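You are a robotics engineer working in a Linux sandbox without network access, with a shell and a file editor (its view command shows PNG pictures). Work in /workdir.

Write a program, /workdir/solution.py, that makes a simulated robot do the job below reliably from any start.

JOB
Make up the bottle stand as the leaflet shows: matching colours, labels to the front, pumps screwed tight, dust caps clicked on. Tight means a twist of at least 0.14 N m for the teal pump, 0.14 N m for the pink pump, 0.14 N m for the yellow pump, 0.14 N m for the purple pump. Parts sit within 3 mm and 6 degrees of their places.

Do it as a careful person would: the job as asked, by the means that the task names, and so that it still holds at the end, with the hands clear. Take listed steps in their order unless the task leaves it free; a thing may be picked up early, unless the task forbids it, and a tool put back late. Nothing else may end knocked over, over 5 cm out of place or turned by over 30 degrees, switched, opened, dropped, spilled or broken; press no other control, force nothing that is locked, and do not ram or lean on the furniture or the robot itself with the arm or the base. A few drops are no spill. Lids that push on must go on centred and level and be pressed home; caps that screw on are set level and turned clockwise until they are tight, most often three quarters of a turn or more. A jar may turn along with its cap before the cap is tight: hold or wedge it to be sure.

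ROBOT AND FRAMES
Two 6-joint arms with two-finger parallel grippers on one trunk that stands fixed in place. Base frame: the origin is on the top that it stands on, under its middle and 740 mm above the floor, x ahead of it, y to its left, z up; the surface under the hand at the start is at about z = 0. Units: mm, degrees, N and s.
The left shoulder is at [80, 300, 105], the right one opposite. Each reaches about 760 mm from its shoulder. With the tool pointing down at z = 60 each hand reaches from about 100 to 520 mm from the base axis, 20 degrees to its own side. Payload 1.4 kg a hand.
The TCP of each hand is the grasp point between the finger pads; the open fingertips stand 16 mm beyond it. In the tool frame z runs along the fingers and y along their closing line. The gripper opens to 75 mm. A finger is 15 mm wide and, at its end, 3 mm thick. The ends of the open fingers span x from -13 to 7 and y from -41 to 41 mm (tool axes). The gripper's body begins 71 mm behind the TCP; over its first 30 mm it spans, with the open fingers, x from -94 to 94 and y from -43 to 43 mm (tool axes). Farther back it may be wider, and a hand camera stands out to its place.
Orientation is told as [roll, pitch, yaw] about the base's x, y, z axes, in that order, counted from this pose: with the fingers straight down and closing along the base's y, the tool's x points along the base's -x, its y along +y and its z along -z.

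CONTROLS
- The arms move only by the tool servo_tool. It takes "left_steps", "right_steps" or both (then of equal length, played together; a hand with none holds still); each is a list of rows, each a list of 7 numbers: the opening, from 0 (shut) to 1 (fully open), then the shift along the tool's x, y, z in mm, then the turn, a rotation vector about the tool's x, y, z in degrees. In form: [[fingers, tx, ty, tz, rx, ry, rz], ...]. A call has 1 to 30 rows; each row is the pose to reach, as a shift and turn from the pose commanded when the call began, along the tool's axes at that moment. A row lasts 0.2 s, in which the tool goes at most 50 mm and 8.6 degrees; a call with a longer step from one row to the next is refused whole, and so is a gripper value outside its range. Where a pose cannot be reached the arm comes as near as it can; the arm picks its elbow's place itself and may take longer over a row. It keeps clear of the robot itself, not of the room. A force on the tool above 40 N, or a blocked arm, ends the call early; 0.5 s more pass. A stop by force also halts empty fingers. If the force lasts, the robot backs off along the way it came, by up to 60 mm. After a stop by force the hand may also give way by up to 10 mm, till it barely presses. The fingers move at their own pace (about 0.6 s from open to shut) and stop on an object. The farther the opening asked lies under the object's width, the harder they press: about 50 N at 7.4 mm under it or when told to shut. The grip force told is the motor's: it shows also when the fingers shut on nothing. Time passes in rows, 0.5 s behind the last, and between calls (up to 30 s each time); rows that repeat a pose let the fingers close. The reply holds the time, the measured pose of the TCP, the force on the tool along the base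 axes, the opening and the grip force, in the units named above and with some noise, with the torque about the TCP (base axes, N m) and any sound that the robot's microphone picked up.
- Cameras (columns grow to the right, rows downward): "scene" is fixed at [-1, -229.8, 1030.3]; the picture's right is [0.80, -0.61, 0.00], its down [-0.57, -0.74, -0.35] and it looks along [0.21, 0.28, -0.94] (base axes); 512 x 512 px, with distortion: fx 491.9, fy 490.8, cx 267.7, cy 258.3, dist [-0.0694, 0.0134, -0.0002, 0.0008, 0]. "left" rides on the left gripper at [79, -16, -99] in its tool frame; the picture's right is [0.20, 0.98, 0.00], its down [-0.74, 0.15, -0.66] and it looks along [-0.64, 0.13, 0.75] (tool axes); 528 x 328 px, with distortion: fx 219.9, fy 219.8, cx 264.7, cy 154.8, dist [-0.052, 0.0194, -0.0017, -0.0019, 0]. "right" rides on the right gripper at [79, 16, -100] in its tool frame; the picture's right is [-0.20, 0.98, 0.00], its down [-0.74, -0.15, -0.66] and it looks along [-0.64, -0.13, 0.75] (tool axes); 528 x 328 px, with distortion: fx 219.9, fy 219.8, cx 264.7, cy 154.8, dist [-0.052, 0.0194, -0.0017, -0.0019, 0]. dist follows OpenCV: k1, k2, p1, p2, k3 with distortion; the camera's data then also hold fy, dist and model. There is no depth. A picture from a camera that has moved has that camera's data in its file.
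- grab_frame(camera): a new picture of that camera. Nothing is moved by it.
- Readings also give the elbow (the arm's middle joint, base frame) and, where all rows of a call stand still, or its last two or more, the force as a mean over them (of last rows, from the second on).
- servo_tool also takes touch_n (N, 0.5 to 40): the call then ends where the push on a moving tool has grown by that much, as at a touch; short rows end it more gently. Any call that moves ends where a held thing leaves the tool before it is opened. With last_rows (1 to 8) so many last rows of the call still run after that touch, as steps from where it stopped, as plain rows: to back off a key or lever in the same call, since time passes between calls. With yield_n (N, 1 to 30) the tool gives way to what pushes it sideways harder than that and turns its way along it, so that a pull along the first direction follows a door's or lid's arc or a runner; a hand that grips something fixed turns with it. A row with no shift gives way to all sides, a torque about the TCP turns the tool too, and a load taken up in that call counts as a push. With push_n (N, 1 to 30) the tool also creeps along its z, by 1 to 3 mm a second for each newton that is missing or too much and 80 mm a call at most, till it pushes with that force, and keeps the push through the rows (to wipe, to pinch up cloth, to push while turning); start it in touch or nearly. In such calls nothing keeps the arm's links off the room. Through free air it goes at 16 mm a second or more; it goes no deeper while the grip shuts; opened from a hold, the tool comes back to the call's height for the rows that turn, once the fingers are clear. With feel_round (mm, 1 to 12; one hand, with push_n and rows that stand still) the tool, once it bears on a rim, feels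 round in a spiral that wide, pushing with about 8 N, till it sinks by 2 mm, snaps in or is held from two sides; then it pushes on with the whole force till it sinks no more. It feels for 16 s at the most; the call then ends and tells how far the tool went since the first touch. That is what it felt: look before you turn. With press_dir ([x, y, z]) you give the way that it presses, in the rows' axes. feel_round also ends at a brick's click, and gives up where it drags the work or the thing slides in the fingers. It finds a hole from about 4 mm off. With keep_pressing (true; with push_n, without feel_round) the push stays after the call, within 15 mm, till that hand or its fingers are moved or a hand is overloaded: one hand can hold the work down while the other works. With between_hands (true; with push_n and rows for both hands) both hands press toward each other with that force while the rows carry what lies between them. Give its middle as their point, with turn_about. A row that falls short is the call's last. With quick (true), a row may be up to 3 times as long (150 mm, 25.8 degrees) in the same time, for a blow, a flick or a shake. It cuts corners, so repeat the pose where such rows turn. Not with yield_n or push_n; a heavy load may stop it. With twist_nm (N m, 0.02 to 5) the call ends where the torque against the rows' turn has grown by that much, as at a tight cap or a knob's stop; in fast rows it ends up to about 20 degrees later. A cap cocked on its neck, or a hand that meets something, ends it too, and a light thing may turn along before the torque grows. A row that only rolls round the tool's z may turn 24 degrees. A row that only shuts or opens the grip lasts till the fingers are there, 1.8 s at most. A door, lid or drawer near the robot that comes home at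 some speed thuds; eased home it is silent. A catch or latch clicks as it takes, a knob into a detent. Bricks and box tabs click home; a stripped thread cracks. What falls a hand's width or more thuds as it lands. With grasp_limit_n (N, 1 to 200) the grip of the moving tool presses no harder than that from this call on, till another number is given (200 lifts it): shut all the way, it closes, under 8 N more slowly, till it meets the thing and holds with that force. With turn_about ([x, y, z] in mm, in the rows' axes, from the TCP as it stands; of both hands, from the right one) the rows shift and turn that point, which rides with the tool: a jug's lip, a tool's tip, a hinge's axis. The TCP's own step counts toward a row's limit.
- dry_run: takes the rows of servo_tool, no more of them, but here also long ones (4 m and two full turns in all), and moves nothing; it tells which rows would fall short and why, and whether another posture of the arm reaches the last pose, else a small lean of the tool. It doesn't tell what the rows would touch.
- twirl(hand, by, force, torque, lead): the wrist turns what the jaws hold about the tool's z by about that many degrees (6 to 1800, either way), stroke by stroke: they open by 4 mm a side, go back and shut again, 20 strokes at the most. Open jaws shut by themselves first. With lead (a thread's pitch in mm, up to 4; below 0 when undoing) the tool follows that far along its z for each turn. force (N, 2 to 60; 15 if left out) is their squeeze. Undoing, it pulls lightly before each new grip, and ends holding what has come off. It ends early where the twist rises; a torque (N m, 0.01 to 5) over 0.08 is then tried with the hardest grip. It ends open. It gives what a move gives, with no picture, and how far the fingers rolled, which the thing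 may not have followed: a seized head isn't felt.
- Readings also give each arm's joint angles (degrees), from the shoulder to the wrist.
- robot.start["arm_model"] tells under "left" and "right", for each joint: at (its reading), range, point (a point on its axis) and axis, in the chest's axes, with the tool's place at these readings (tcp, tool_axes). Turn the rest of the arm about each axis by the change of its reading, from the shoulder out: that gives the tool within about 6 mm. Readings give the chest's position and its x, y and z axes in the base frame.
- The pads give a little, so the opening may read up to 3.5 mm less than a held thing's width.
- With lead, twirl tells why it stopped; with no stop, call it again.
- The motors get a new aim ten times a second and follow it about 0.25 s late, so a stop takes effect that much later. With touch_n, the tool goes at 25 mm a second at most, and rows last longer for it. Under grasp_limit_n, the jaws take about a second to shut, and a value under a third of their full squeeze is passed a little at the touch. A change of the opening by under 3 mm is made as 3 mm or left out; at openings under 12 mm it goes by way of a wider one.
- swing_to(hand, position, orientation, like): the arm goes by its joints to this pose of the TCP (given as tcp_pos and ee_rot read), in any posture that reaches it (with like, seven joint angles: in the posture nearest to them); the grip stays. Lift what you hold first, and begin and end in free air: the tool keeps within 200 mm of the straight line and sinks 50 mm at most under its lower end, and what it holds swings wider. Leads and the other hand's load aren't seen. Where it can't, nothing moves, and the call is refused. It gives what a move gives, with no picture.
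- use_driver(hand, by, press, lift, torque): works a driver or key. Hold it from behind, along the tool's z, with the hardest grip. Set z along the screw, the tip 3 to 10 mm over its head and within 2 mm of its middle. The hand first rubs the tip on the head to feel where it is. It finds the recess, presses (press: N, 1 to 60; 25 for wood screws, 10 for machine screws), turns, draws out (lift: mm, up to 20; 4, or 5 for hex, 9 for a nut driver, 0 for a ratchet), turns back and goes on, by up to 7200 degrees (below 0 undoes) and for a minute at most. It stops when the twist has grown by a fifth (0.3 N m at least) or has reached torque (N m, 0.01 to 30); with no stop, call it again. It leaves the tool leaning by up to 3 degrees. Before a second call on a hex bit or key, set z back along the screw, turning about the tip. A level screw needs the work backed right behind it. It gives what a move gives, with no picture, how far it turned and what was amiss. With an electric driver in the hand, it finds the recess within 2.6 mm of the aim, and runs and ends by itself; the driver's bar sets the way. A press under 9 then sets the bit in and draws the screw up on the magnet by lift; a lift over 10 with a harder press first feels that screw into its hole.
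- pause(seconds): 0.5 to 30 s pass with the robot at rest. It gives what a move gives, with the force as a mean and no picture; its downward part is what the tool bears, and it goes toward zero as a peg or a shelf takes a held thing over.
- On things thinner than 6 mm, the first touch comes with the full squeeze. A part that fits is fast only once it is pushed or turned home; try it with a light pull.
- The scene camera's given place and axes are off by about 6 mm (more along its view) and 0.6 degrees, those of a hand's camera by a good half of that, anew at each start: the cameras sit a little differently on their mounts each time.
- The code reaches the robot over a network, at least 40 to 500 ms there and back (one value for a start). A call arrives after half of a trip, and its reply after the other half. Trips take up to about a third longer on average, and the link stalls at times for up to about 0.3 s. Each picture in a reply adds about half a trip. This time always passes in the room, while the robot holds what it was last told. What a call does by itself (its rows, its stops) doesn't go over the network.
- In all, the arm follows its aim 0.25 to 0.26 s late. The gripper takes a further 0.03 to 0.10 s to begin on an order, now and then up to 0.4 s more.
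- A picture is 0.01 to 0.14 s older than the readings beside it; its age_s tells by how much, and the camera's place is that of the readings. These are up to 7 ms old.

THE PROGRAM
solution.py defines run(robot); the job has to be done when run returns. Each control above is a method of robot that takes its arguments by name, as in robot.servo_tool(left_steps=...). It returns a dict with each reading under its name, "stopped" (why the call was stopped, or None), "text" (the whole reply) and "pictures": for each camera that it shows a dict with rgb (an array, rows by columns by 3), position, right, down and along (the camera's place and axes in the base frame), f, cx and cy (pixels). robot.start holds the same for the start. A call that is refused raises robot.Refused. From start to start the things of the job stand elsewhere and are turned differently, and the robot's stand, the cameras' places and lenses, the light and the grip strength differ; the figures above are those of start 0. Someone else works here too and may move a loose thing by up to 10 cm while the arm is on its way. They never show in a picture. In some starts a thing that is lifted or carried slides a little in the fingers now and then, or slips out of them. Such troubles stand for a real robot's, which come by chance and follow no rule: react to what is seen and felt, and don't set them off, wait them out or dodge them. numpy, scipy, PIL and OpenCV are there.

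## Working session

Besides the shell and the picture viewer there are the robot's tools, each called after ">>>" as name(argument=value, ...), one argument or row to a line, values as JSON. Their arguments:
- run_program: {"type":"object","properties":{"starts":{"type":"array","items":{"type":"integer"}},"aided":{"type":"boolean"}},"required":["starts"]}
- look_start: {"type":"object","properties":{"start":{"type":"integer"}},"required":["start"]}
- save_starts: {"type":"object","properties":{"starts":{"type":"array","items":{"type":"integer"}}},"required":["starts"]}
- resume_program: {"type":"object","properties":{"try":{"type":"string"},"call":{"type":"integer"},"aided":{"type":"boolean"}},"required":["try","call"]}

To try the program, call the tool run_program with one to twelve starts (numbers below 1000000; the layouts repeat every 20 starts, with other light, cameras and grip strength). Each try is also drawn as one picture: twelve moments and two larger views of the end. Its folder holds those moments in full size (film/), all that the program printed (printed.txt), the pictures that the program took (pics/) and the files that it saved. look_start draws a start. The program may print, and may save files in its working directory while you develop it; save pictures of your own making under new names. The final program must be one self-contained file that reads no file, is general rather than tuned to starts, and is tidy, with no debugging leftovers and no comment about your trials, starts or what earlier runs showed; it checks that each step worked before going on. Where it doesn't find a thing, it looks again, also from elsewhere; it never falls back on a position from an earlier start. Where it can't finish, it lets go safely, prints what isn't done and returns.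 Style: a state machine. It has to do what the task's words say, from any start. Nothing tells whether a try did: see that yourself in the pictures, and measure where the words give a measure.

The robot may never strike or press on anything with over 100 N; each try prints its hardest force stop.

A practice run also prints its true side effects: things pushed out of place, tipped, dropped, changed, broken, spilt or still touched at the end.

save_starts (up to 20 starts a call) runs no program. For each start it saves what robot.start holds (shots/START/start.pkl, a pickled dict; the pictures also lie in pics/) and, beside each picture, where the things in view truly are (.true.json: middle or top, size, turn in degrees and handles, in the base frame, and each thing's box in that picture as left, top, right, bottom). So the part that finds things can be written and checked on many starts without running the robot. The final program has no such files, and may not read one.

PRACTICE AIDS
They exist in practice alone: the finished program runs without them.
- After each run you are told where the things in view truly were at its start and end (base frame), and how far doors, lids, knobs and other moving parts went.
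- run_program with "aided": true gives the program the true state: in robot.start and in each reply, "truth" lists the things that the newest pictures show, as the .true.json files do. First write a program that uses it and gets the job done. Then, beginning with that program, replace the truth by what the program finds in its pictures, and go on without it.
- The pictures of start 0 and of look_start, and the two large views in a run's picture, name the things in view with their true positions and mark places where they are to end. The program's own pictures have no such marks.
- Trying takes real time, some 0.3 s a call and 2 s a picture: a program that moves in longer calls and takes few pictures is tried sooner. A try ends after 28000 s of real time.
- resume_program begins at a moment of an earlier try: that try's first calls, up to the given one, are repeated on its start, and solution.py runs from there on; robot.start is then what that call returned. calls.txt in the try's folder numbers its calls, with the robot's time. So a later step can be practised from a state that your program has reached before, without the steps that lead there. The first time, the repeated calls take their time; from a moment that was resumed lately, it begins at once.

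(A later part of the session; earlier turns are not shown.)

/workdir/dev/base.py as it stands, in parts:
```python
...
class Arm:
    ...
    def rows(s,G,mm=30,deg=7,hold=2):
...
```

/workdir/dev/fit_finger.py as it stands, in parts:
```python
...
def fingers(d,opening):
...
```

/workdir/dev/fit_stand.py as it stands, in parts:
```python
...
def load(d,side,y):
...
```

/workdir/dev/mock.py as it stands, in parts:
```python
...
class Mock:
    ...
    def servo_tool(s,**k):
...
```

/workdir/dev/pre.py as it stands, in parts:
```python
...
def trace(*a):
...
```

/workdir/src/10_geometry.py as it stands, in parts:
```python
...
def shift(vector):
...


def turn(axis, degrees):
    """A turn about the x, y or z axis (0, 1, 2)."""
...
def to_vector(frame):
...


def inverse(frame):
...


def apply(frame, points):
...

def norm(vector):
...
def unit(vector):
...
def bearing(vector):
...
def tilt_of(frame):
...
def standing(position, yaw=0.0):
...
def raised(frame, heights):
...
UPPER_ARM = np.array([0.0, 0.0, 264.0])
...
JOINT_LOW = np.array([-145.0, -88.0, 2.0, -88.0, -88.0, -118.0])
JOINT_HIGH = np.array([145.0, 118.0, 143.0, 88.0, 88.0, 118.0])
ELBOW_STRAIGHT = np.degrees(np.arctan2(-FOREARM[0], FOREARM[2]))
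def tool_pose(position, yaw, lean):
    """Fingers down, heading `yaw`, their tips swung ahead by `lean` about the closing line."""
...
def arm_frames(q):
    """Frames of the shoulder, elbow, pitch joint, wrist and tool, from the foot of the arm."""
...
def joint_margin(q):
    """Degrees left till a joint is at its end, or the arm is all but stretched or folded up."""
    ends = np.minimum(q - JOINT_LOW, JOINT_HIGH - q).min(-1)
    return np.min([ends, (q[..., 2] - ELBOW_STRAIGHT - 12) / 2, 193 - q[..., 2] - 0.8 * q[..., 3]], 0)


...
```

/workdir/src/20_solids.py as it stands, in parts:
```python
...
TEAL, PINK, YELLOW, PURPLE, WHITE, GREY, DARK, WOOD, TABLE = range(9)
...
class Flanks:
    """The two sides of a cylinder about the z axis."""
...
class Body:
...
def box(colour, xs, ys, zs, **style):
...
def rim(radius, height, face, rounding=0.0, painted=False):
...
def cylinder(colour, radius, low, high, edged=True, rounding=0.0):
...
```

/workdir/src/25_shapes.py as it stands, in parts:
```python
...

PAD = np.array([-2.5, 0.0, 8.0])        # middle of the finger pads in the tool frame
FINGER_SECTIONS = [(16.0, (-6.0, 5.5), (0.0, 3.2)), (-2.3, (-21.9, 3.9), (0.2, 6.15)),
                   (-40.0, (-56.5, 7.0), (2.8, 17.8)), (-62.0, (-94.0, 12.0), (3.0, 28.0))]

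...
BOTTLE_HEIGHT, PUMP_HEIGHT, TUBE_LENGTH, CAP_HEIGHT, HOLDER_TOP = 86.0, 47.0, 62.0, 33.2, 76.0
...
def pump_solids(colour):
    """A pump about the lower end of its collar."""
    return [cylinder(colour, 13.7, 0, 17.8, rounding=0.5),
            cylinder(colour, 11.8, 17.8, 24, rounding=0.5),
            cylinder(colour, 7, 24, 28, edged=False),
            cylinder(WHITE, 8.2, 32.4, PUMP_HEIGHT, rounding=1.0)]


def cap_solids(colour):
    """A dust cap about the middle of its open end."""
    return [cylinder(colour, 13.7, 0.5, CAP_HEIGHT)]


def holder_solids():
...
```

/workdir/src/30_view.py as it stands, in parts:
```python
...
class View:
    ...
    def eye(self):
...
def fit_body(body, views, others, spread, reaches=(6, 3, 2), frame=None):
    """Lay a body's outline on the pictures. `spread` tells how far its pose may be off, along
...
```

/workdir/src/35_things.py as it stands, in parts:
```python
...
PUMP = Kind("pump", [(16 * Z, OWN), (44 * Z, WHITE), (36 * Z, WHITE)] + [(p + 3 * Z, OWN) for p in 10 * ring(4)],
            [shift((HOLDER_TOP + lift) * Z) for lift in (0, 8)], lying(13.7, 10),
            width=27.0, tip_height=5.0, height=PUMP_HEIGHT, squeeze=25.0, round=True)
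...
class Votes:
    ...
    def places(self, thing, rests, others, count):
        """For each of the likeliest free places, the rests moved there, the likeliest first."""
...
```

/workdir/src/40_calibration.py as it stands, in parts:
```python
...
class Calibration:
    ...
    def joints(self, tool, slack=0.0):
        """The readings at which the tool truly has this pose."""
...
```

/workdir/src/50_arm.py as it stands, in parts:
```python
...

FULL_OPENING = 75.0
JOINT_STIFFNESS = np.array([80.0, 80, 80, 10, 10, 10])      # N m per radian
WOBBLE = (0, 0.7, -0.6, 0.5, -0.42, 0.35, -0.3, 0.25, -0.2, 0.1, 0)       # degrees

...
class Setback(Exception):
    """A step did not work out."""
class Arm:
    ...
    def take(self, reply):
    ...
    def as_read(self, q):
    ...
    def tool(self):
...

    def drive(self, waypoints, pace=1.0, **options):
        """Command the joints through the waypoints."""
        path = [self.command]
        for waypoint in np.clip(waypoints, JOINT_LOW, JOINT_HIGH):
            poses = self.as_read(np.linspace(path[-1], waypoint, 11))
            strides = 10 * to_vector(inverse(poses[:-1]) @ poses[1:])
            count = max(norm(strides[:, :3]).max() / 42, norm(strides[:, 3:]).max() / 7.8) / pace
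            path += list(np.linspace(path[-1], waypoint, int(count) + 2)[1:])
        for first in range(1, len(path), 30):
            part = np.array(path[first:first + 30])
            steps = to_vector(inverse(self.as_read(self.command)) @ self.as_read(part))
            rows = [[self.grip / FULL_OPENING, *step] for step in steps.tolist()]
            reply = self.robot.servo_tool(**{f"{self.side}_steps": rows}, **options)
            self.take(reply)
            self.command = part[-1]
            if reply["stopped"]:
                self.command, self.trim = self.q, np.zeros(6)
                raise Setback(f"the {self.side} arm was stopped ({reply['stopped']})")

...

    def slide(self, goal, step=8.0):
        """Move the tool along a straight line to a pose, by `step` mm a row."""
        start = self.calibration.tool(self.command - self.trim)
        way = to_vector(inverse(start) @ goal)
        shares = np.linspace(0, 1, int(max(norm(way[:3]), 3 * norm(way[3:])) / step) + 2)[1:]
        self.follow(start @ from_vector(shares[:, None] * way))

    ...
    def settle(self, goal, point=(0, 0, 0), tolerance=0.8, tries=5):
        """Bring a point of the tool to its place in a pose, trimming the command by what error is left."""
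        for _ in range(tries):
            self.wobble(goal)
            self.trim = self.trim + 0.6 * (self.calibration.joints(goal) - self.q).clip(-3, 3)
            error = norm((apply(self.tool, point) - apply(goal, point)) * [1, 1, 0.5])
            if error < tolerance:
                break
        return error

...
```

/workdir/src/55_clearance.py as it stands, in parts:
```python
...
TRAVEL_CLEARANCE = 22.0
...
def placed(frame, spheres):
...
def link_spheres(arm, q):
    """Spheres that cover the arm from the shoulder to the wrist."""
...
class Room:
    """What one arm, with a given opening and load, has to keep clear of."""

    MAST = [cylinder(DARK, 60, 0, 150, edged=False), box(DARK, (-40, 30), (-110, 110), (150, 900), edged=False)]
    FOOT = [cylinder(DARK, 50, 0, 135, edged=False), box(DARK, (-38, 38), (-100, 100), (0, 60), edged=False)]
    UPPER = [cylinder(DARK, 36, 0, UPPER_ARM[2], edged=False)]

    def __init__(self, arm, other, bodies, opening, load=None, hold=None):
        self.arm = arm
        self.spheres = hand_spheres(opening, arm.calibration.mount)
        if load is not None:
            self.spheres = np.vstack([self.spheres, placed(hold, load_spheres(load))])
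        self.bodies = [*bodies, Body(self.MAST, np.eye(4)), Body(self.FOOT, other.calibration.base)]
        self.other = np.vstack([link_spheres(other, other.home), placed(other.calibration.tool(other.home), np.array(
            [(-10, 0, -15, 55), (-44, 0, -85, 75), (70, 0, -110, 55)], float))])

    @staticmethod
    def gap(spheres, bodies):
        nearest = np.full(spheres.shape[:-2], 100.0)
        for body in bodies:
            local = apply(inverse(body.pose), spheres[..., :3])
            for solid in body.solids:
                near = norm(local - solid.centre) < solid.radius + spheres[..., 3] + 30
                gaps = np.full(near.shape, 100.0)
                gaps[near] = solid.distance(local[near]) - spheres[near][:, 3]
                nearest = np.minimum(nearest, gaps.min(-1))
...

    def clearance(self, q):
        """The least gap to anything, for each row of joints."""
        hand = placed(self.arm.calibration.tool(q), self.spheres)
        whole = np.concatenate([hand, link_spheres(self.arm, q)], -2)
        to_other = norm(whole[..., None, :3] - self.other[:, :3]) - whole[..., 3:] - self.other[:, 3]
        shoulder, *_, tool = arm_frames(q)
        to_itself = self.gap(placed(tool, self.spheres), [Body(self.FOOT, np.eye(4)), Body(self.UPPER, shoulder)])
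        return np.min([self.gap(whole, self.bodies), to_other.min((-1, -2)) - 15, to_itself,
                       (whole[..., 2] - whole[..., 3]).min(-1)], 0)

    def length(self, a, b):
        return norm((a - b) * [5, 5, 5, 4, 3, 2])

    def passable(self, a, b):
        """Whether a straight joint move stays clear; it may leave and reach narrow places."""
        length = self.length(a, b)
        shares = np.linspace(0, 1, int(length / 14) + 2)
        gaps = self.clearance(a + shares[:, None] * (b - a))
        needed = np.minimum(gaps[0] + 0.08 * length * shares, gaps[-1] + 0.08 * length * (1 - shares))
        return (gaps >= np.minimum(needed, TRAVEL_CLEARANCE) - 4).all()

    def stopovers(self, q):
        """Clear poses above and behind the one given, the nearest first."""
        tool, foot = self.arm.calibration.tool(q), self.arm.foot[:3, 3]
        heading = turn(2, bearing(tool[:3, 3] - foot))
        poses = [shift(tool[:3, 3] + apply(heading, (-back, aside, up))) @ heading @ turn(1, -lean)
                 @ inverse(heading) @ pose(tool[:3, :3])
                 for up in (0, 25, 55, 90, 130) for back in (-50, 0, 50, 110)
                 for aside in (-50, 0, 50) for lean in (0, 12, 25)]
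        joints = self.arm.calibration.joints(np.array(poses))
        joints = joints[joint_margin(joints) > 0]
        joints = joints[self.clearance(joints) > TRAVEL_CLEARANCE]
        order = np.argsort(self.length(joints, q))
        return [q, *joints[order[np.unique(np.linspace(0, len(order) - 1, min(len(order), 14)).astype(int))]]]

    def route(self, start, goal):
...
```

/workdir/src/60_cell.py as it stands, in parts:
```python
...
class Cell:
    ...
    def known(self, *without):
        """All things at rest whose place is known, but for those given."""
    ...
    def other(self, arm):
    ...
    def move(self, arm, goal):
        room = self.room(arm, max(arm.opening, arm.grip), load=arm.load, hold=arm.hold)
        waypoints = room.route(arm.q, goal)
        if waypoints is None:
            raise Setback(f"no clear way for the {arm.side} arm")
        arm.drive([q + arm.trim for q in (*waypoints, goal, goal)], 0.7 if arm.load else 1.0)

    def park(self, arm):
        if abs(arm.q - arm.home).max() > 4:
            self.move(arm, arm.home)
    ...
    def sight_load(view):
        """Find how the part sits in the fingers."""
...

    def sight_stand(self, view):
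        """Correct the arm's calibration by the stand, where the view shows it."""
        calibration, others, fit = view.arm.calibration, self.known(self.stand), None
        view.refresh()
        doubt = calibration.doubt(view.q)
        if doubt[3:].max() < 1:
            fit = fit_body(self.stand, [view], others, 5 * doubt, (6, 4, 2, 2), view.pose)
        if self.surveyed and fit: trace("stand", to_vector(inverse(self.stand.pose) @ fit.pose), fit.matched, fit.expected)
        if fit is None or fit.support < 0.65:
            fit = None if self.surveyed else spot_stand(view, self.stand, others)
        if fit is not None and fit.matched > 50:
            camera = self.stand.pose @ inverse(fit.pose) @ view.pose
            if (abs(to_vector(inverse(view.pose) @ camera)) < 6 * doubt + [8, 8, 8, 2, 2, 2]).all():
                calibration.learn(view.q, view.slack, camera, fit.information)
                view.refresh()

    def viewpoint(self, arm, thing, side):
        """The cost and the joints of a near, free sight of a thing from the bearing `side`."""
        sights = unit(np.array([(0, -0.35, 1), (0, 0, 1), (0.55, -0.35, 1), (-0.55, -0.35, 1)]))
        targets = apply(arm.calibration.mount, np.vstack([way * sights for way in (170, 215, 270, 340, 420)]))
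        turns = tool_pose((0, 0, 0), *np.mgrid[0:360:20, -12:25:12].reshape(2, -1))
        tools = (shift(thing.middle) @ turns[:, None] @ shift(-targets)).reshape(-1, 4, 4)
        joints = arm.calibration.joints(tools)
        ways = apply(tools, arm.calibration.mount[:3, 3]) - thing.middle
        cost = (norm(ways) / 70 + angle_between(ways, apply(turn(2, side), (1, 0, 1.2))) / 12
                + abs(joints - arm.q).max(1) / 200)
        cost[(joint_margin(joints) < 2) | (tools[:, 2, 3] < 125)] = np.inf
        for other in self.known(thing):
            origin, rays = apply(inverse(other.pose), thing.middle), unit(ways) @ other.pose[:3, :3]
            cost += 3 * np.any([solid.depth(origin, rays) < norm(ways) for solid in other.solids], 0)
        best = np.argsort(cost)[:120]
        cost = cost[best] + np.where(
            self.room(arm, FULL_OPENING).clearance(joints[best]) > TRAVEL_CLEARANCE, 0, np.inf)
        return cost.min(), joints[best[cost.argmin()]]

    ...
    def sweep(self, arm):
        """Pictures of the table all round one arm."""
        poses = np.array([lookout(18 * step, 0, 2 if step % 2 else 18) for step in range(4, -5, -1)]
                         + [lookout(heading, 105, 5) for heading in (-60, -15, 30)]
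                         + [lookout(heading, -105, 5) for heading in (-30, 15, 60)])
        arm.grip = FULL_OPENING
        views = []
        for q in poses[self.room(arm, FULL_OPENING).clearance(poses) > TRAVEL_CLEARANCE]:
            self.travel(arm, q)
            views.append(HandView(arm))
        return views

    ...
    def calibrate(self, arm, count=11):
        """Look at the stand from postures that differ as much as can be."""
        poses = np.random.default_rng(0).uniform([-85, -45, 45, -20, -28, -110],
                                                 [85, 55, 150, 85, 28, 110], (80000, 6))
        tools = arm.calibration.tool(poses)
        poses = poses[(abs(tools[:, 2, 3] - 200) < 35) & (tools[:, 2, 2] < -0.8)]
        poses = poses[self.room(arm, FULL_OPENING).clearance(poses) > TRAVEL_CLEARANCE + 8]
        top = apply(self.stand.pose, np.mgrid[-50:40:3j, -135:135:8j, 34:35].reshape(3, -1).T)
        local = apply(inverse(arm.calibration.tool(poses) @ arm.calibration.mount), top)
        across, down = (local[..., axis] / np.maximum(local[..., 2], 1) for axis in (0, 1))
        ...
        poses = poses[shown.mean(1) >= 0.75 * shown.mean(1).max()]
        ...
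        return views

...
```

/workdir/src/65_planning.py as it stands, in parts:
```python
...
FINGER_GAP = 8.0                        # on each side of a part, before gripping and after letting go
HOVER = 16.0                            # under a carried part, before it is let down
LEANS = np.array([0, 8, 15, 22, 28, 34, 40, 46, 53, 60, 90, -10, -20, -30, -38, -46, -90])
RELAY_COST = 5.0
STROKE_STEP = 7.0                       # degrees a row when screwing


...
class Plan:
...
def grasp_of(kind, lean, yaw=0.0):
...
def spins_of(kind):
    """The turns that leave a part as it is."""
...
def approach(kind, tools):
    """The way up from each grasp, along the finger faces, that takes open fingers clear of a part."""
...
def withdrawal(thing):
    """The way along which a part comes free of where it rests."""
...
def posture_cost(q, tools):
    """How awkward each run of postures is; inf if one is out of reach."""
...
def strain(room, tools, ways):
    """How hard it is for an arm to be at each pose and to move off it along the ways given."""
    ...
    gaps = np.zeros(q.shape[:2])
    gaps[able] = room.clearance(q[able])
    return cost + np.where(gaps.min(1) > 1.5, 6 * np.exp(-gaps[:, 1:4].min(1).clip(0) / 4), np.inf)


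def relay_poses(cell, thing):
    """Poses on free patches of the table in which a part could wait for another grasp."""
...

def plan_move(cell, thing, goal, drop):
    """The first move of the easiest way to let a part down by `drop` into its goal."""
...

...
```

View /workdir/tmp/a.png

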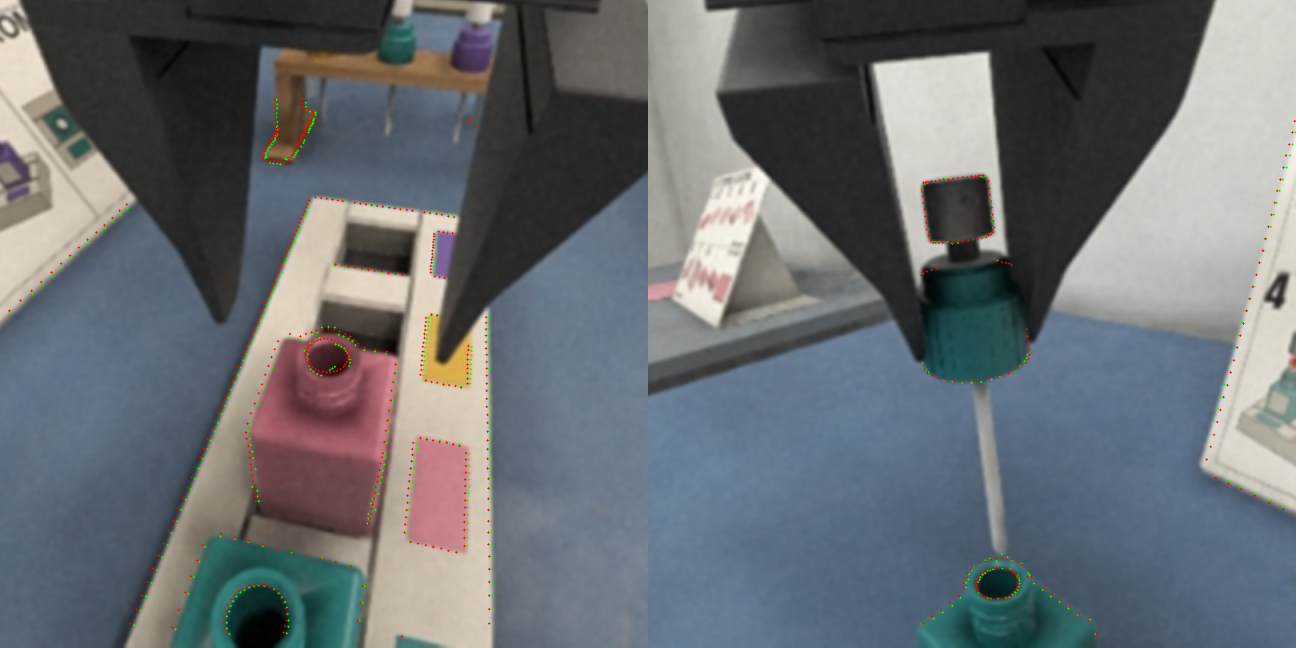

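```bash
cd /workdir && python - <<'EOF'
def edit(p,*pairs):
    s=open(p).read()
    for a,b in pairs:
        assert s.count(a)==1,(p,a[:60],s.count(a)); s=s.replace(a,b)
    open(p,'w').write(s)
open('dev/ed.py','w').write('''def edit(p,*pairs):
    p='/workdir/src/'+p; s=open(p).read()
    for a,b in pairs:
        assert s.count(a)==1,(p,a[:60],s.count(a)); s=s.replace(a,b)
    open(p,'w').write(s)
def span(p,a,b,new):
    """replace from a up to (not including) b"""
    p='/workdir/src/'+p; s=open(p).read(); assert s.count(a)==1,(a,s.count(a)); i=s.index(a); j=s.index(b,i+1) if b else len(s)
    open(p,'w').write(s[:i]+new+s[j:])
''')
EOF
cd dev && python - <<'EOF'
from ed import *
edit('10_geometry.py',('118.0, 143.0','118.0, 175.0'),
('''    """Degrees left till a joint is at its end, or the arm is all but stretched or folded up."""''','''    """Degrees left to the nearest joint end or to a nearly straight elbow."""'''),
('''    return np.min([ends, (q[..., 2] - ELBOW_STRAIGHT - 12) / 2, 193 - q[..., 2] - 0.8 * q[..., 3]], 0)''','''    return np.minimum(ends, (q[..., 2] - ELBOW_STRAIGHT - 12) / 2)'''))
edit('25_shapes.py',('''            cylinder(WHITE, 8.2, 32.4, PUMP_HEIGHT, rounding=1.0)]''','''            cylinder(WHITE, 8.2, 32.4, PUMP_HEIGHT, rounding=1.0)]


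def tube_solid():
    """The dip tube under a pump; it shows well only from near by."""
    tube = cylinder(WHITE, 2.1, -TUBE_LENGTH, 0)
    tube.edges = [rim(2.1, -TUBE_LENGTH, -Z, 1.5), Flanks(2.1, np.linspace(4 - TUBE_LENGTH, -4, 14))]
    return tube'''),
('''PAD = np.array([-2.5, 0.0, 8.0])        # middle of the finger pads in the tool frame
''','''PAD = np.array([-2.5, 0.0, 8.0])        # middle of the finger pads in the tool frame
NAIL = np.array([5.5, 0.0, 16.0])       # the lowest edge of fingers that lean ahead
'''))
span('50_arm.py','    def drive(self','    def slide(self','''    def rows(self, tools):
        steps = to_vector(inverse(self.as_read(self.command)) @ tools)
        return {f"{self.side}_steps": [[self.grip / FULL_OPENING, *step] for step in steps.tolist()]}

    def drive(self, waypoints, pace=1.0, **options):
        """Command the joints through the waypoints."""
        path = [self.command]
        for waypoint in np.clip(waypoints, JOINT_LOW, JOINT_HIGH):
            poses = self.as_read(np.linspace(path[-1], waypoint, 11))
            strides = 10 * to_vector(inverse(poses[:-1]) @ poses[1:])
            count = max(norm(strides[:, :3]).max() / 42, norm(strides[:, 3:]).max() / 7.8) / pace
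            path += list(np.linspace(path[-1], waypoint, int(count) + 2)[1:])
        for first in range(1, len(path), ROWS_PER_CALL):
            part = np.array(path[first:first + ROWS_PER_CALL])
            reply = self.robot.servo_tool(**self.rows(self.as_read(part)), **options)
            self.take(reply)
            self.command = part[-1]
            if reply["stopped"]:
                self.command, self.trim = self.q, np.zeros(6)
                raise Setback(f"the {self.side} arm was stopped ({reply['stopped']})")

    def strayed(self):
        """In free air: whether the robot has cut a command short; if so, go on from the readings."""
        strayed = abs(self.command - self.q).max() > 2.5
        if strayed:
            trace("strayed", self.command - self.q, self.q)
            self.command, self.trim = self.q, np.zeros(6)
        return strayed

    def allows(self, tool):
        """Whether the robot finds this pose clear of itself, with a little to spare."""
        inward = 4 * unit((self.foot - tool)[:3, 3] * [1, 1, 0])
        read = self.as_read(self.calibration.joints(shift(inward) @ tool))
        return "no clear posture" not in self.robot.dry_run(**self.rows(read[None]))["text"]

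    def eased(self, tool, point=PAD):
        """The pose, leaned about a point of the tool no more than the wrist needs to get there."""
        pivot = standing(apply(tool, point), self.calibration.joints(tool)[0])
        tools = pivot @ turn(1, -np.arange(21)) @ inverse(pivot) @ tool
        return tools[np.minimum(joint_margin(self.calibration.joints(tools)), 1).argmax()]

    def follow(self, tools):
        """Command the tool through these poses."""
        self.drive(self.calibration.joints(tools) + self.trim)

''')
edit('50_arm.py',('FULL_OPENING = 75.0\n','FULL_OPENING = 75.0\nROWS_PER_CALL = 22          # keeps the turn of one call under half a revolution\n'),
('''            self.trim = self.trim + 0.6 * (self.calibration.joints(goal) - self.q).clip(-3, 3)''','''            self.trim = (self.trim + 0.6 * (self.calibration.joints(goal) - self.q)).clip(-1.5, 1.5)'''))
span('55_clearance.py','    FOOT = [','    def __init__','''    FOOT = [cylinder(DARK, 34, 0, 70, edged=False), cylinder(DARK, 42, 70, 135, edged=False)]
    FOOT_ZONE = [cylinder(DARK, 55, 0, 135, edged=False), box(DARK, (-50, 50), (-115, 115), (0, 65), edged=False)]
    UPPER_ARM_ZONE = [cylinder(DARK, 36, 0, UPPER_ARM[2], edged=False)]

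''')
span('55_clearance.py','    def clearance(self','    def stopovers','''    def clearance(self, q):
        """The least gap to anything, for each row of joints."""
        hand = placed(self.arm.calibration.tool(q), self.spheres)
        whole = np.concatenate([hand, link_spheres(self.arm, q)], -2)
        to_other = norm(whole[..., None, :3] - self.other[:, :3]) - whole[..., 3:] - self.other[:, 3]
        return np.min([self.gap(whole, self.bodies), to_other.min((-1, -2)) - 15,
                       self.gap(hand, [Body(self.FOOT, self.arm.calibration.base)]),
                       (whole[..., 2] - whole[..., 3]).min(-1)], 0)

    def elbow_room(self, q):
        """The gap left before the robot would rather keep the hand off its own arm."""
        shoulder, *_, tool = arm_frames(q)
        zones = [Body(self.FOOT_ZONE, np.eye(4)), Body(self.UPPER_ARM_ZONE, shoulder)]
        unfolded = np.minimum(143, 193 - 0.8 * q[..., 3]) - q[..., 2]
        return np.minimum(self.gap(placed(tool, self.spheres), zones), 4 * unfolded)

    def free(self, q):
        return (self.clearance(q) > TRAVEL_CLEARANCE) & (self.elbow_room(q) > 5)

    def length(self, a, b):
        return norm((a - b) * [5, 5, 5, 4, 3, 2])

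    def passable(self, a, b):
        """Whether a straight joint move stays clear; it may leave and reach narrow places."""
        length = self.length(a, b)
        shares = np.linspace(0, 1, int(length / 14) + 2)

        def keeps(gaps, wanted):
            needed = np.minimum(gaps[0] + 0.08 * length * shares, gaps[-1] + 0.08 * length * (1 - shares))
            return (gaps >= np.minimum(needed, wanted) - 4).all()

        path = a + shares[:, None] * (b - a)
        return keeps(self.elbow_room(path), 4) and keeps(self.clearance(path), TRAVEL_CLEARANCE)

''')
edit('55_clearance.py',('joints = joints[self.clearance(joints) > TRAVEL_CLEARANCE]','joints = joints[self.free(joints)]'),
('Body(self.FOOT, other.calibration.base)]','Body(self.FOOT_ZONE, other.foot)]'))
edit('60_cell.py',('''        room = self.room(arm, max(arm.opening, arm.grip), load=arm.load, hold=arm.hold)
''','''        arm.strayed()
        room = self.room(arm, max(arm.opening, arm.grip), load=arm.load, hold=arm.hold)
'''),
('''0.7 if arm.load else 1.0)
''','''0.7 if arm.load else 1.0)
        if arm.strayed():
            arm.drive([goal] * 3)
'''),
('''        cost = cost[best] + np.where(
            self.room(arm, FULL_OPENING).clearance(joints[best]) > TRAVEL_CLEARANCE, 0, np.inf)''','''        cost = np.where(self.room(arm, FULL_OPENING).free(joints[best]), cost[best], np.inf)'''),
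('poses[self.room(arm, FULL_OPENING).clearance(poses) > TRAVEL_CLEARANCE]:','poses[self.room(arm, FULL_OPENING).free(poses)]:'),
('''        poses = poses[self.room(arm, FULL_OPENING).clearance(poses) > TRAVEL_CLEARANCE + 8]
''','''        room = self.room(arm, FULL_OPENING)
        poses = poses[(room.clearance(poses) > TRAVEL_CLEARANCE + 8) & (room.elbow_room(poses) > 5)]
'''))
span('60_cell.py','    @staticmethod\n    def sight_load','    def sight_stand','''    def sight_load(self, view):
        """Find how the part sits in the fingers."""
        arm, best = view.arm, None
        pads = view.tool @ shift(PAD)
        solids = arm.load.solids + [tube_solid()] * (arm.load.kind is PUMP)
        for slid, turned in itertools.product((0, 6, 12, -6), (0, 12, -12)):
            guess = Body(solids, pads @ shift(slid * Z) @ turn(1, turned) @ shift(-PAD) @ arm.hold)
            fit = fit_body(guess, [view], self.known(), (2, 1, 2, 0.7, 3, 1), (10, 6, 3, 2), pads)
            best = fit if best is None or fit.support > best.support + 0.05 else best
            if best.support > 0.6:
                break
        trace("load", to_vector(shift(-PAD) @ inverse(view.tool) @ best.pose @ inverse(arm.hold) @ shift(PAD)), best.matched, best.expected, arm.opening, tilt_of(best.pose))
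        if best.support > 0.3:
            arm.hold = inverse(view.tool) @ best.pose
        view.robot_parts.append(Body(solids, view.tool @ arm.hold))

''')
edit('65_planning.py',('-38, -46, -90])','-38, -46, -53, -60, -90])'),
('''    gaps[able] = room.clearance(q[able])
''','''    gaps[able] = room.clearance(q[able])
    cost[able] += (5 - room.elbow_room(q[able]).min(1)).clip(0) / 10
'''))
span('65_planning.py','def plan_move',None,'''class Mover:
    """Weighs the ways to take a part to a goal. Its tables run by arm, grasp and spin."""

    def __init__(self, cell, thing):
        self.cell, self.thing, self.kind = cell, thing, thing.kind
        self.spins = spins_of(thing.kind)
        self.grasps = np.array([grasp_of(thing.kind, lean, yaw) for lean in LEANS
                                for yaw in range(0, 360, 360 if thing.kind.round else 90)])
        self.rooms = [cell.room(arm, thing.kind.width + 2 * FINGER_GAP, [thing]) for arm in cell.arms]

    def strains(self, where, way):
        tools = (where @ self.spins @ self.grasps[:, None]).reshape(-1, 4, 4)
        costs = [strain(room, tools, [approach(self.kind, tools), way]) for room in self.rooms]
        return np.reshape(costs, (len(self.rooms), len(self.grasps), len(self.spins)))

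    def relays(self, taking, leaving):
        """The most promising poses to put the part down in, with their strains and the cost to go on."""
        rests = relay_poses(self.cell, self.thing)
        tools = rests[:, None, None] @ self.spins[::3] @ self.grasps[:, None]
        hand = placed(tools, self.rooms[0].spheres[::3])
        workable = (abs(tools[..., 2, 1]) < 0.1) & ((hand[..., 2] - hand[..., 3]).min(-1) > 2)
        resting = np.stack([np.where(workable, posture_cost(arm.calibration.joints(
            raised(tools[..., None, :, :], [0, 60])), tools), np.inf).min(-1) for arm in self.cell.arms], 1)
        to_go = leaving.min(-1)
        for _ in range(3):
            onward = RELAY_COST + (resting + to_go).min((1, 2))
            to_go = np.minimum(to_go, (resting + onward[:, None, None]).min(0))
        detour = norm(rests[:, :3, 3] - self.thing.middle) / 1000
        for index in np.argsort(onward + detour + (resting + taking.min(-1)).min((1, 2)))[:30:3]:
            costs = self.strains(rests[index], 40 * Z)
            yield rests[index], costs, RELAY_COST + (costs.min(-1) + to_go).min()

    def allowed(self, arm, tool):
        self.cell.park(self.cell.other(arm))
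        return arm.allows(tool) and arm.allows(shift(approach(self.kind, tool)) @ tool)

    def plan(self, goal, drop):
        """The first move of the easiest way to let the part down by `drop` into its goal."""
        taking = self.strains(self.thing.pose, withdrawal(self.thing))
        ends = [(goal, self.strains(goal, (drop + HOVER) * Z), 0.0)]
        for _ in range(MOST_CANDIDATES):
            if len(ends) == 1 and (taking.min(-1) + ends[0][1].min(-1)).min() > RELAY_COST + 2:
                ends += self.relays(taking, ends[0][1])
            totals = np.array([taking.min(-1) + leaving.min(-1) + onward for _, leaving, onward in ends])
            if not np.isfinite(totals.min()):
                break
            end, side, index = np.unravel_index(totals.argmin(), totals.shape)
            arm, grasp, (where, leaving, _) = self.cell.arms[side], self.grasps[index], ends[end]
            first, last = taking[side, index].argmin(), leaving[side, index].argmin()
            if not self.allowed(arm, self.thing.pose @ self.spins[first] @ grasp):
                taking[side, index, first] = np.inf
            elif not self.allowed(arm, where @ self.spins[last] @ grasp):
                leaving[side, index, last] = np.inf
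            else:
                trace("plan", self.thing.name, arm.side, LEANS[index * len(LEANS) // len(self.grasps)], totals.min(), end)
                return Plan(arm, self.spins[first] @ grasp, where @ self.spins[last - first], end == 0)
        raise Setback(f"no grasp takes the {self.thing.name} to its place")


@dataclass
class Stance:
    """How a hand works on a part in the stand: with `point` on the part's axis, and leaning."""
    arm: Arm
    point: np.ndarray
    lean: float
    yaws: np.ndarray        # clockwise through its stroke

    def hand(self, place, yaws=None):
        yaws = self.yaws[len(self.yaws) // 2] if yaws is None else yaws
        return tool_pose(place, yaws, self.lean) @ shift(-self.point)

    def hover(self, place):
        return self.arm.eased(self.hand(place))


def plan_stance(cell, thing, place, point, opening, leans, longest):
    """The easiest stance at a place on a thing, with a stroke of up to `longest` degrees."""
    options = []
    for arm, lean in itertools.product(cell.arms, leans):
        away = place - arm.foot[:3, 3]
        yaws = bearing(away) + np.arange(126, -127, -STROKE_STEP)
        hands = Stance(arm, point, lean, yaws).hand(place, yaws)
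        cost = strain(cell.room(arm, opening, [thing]), hands, [12 * Z]) + norm(away) / 100
        for first, last in itertools.combinations_with_replacement(range(len(yaws)), 2):
            span, worst = yaws[first] - yaws[last], cost[first:last + 1].max()
            if min(longest, 21) <= span <= longest and np.isfinite(worst):
                options.append((worst - span / 30, Stance(arm, point, lean, yaws[first:last + 1])))
    if not options:
        raise Setback(f"no hand can work on the {thing.name}")
    return min(options, key=lambda option: option[0])[1]


''')
edit('65_planning.py',('RELAY_COST = 5.0\n','RELAY_COST = 5.0\nMOST_CANDIDATES = 150\n'))
EOF
```

```text
(no output)
```

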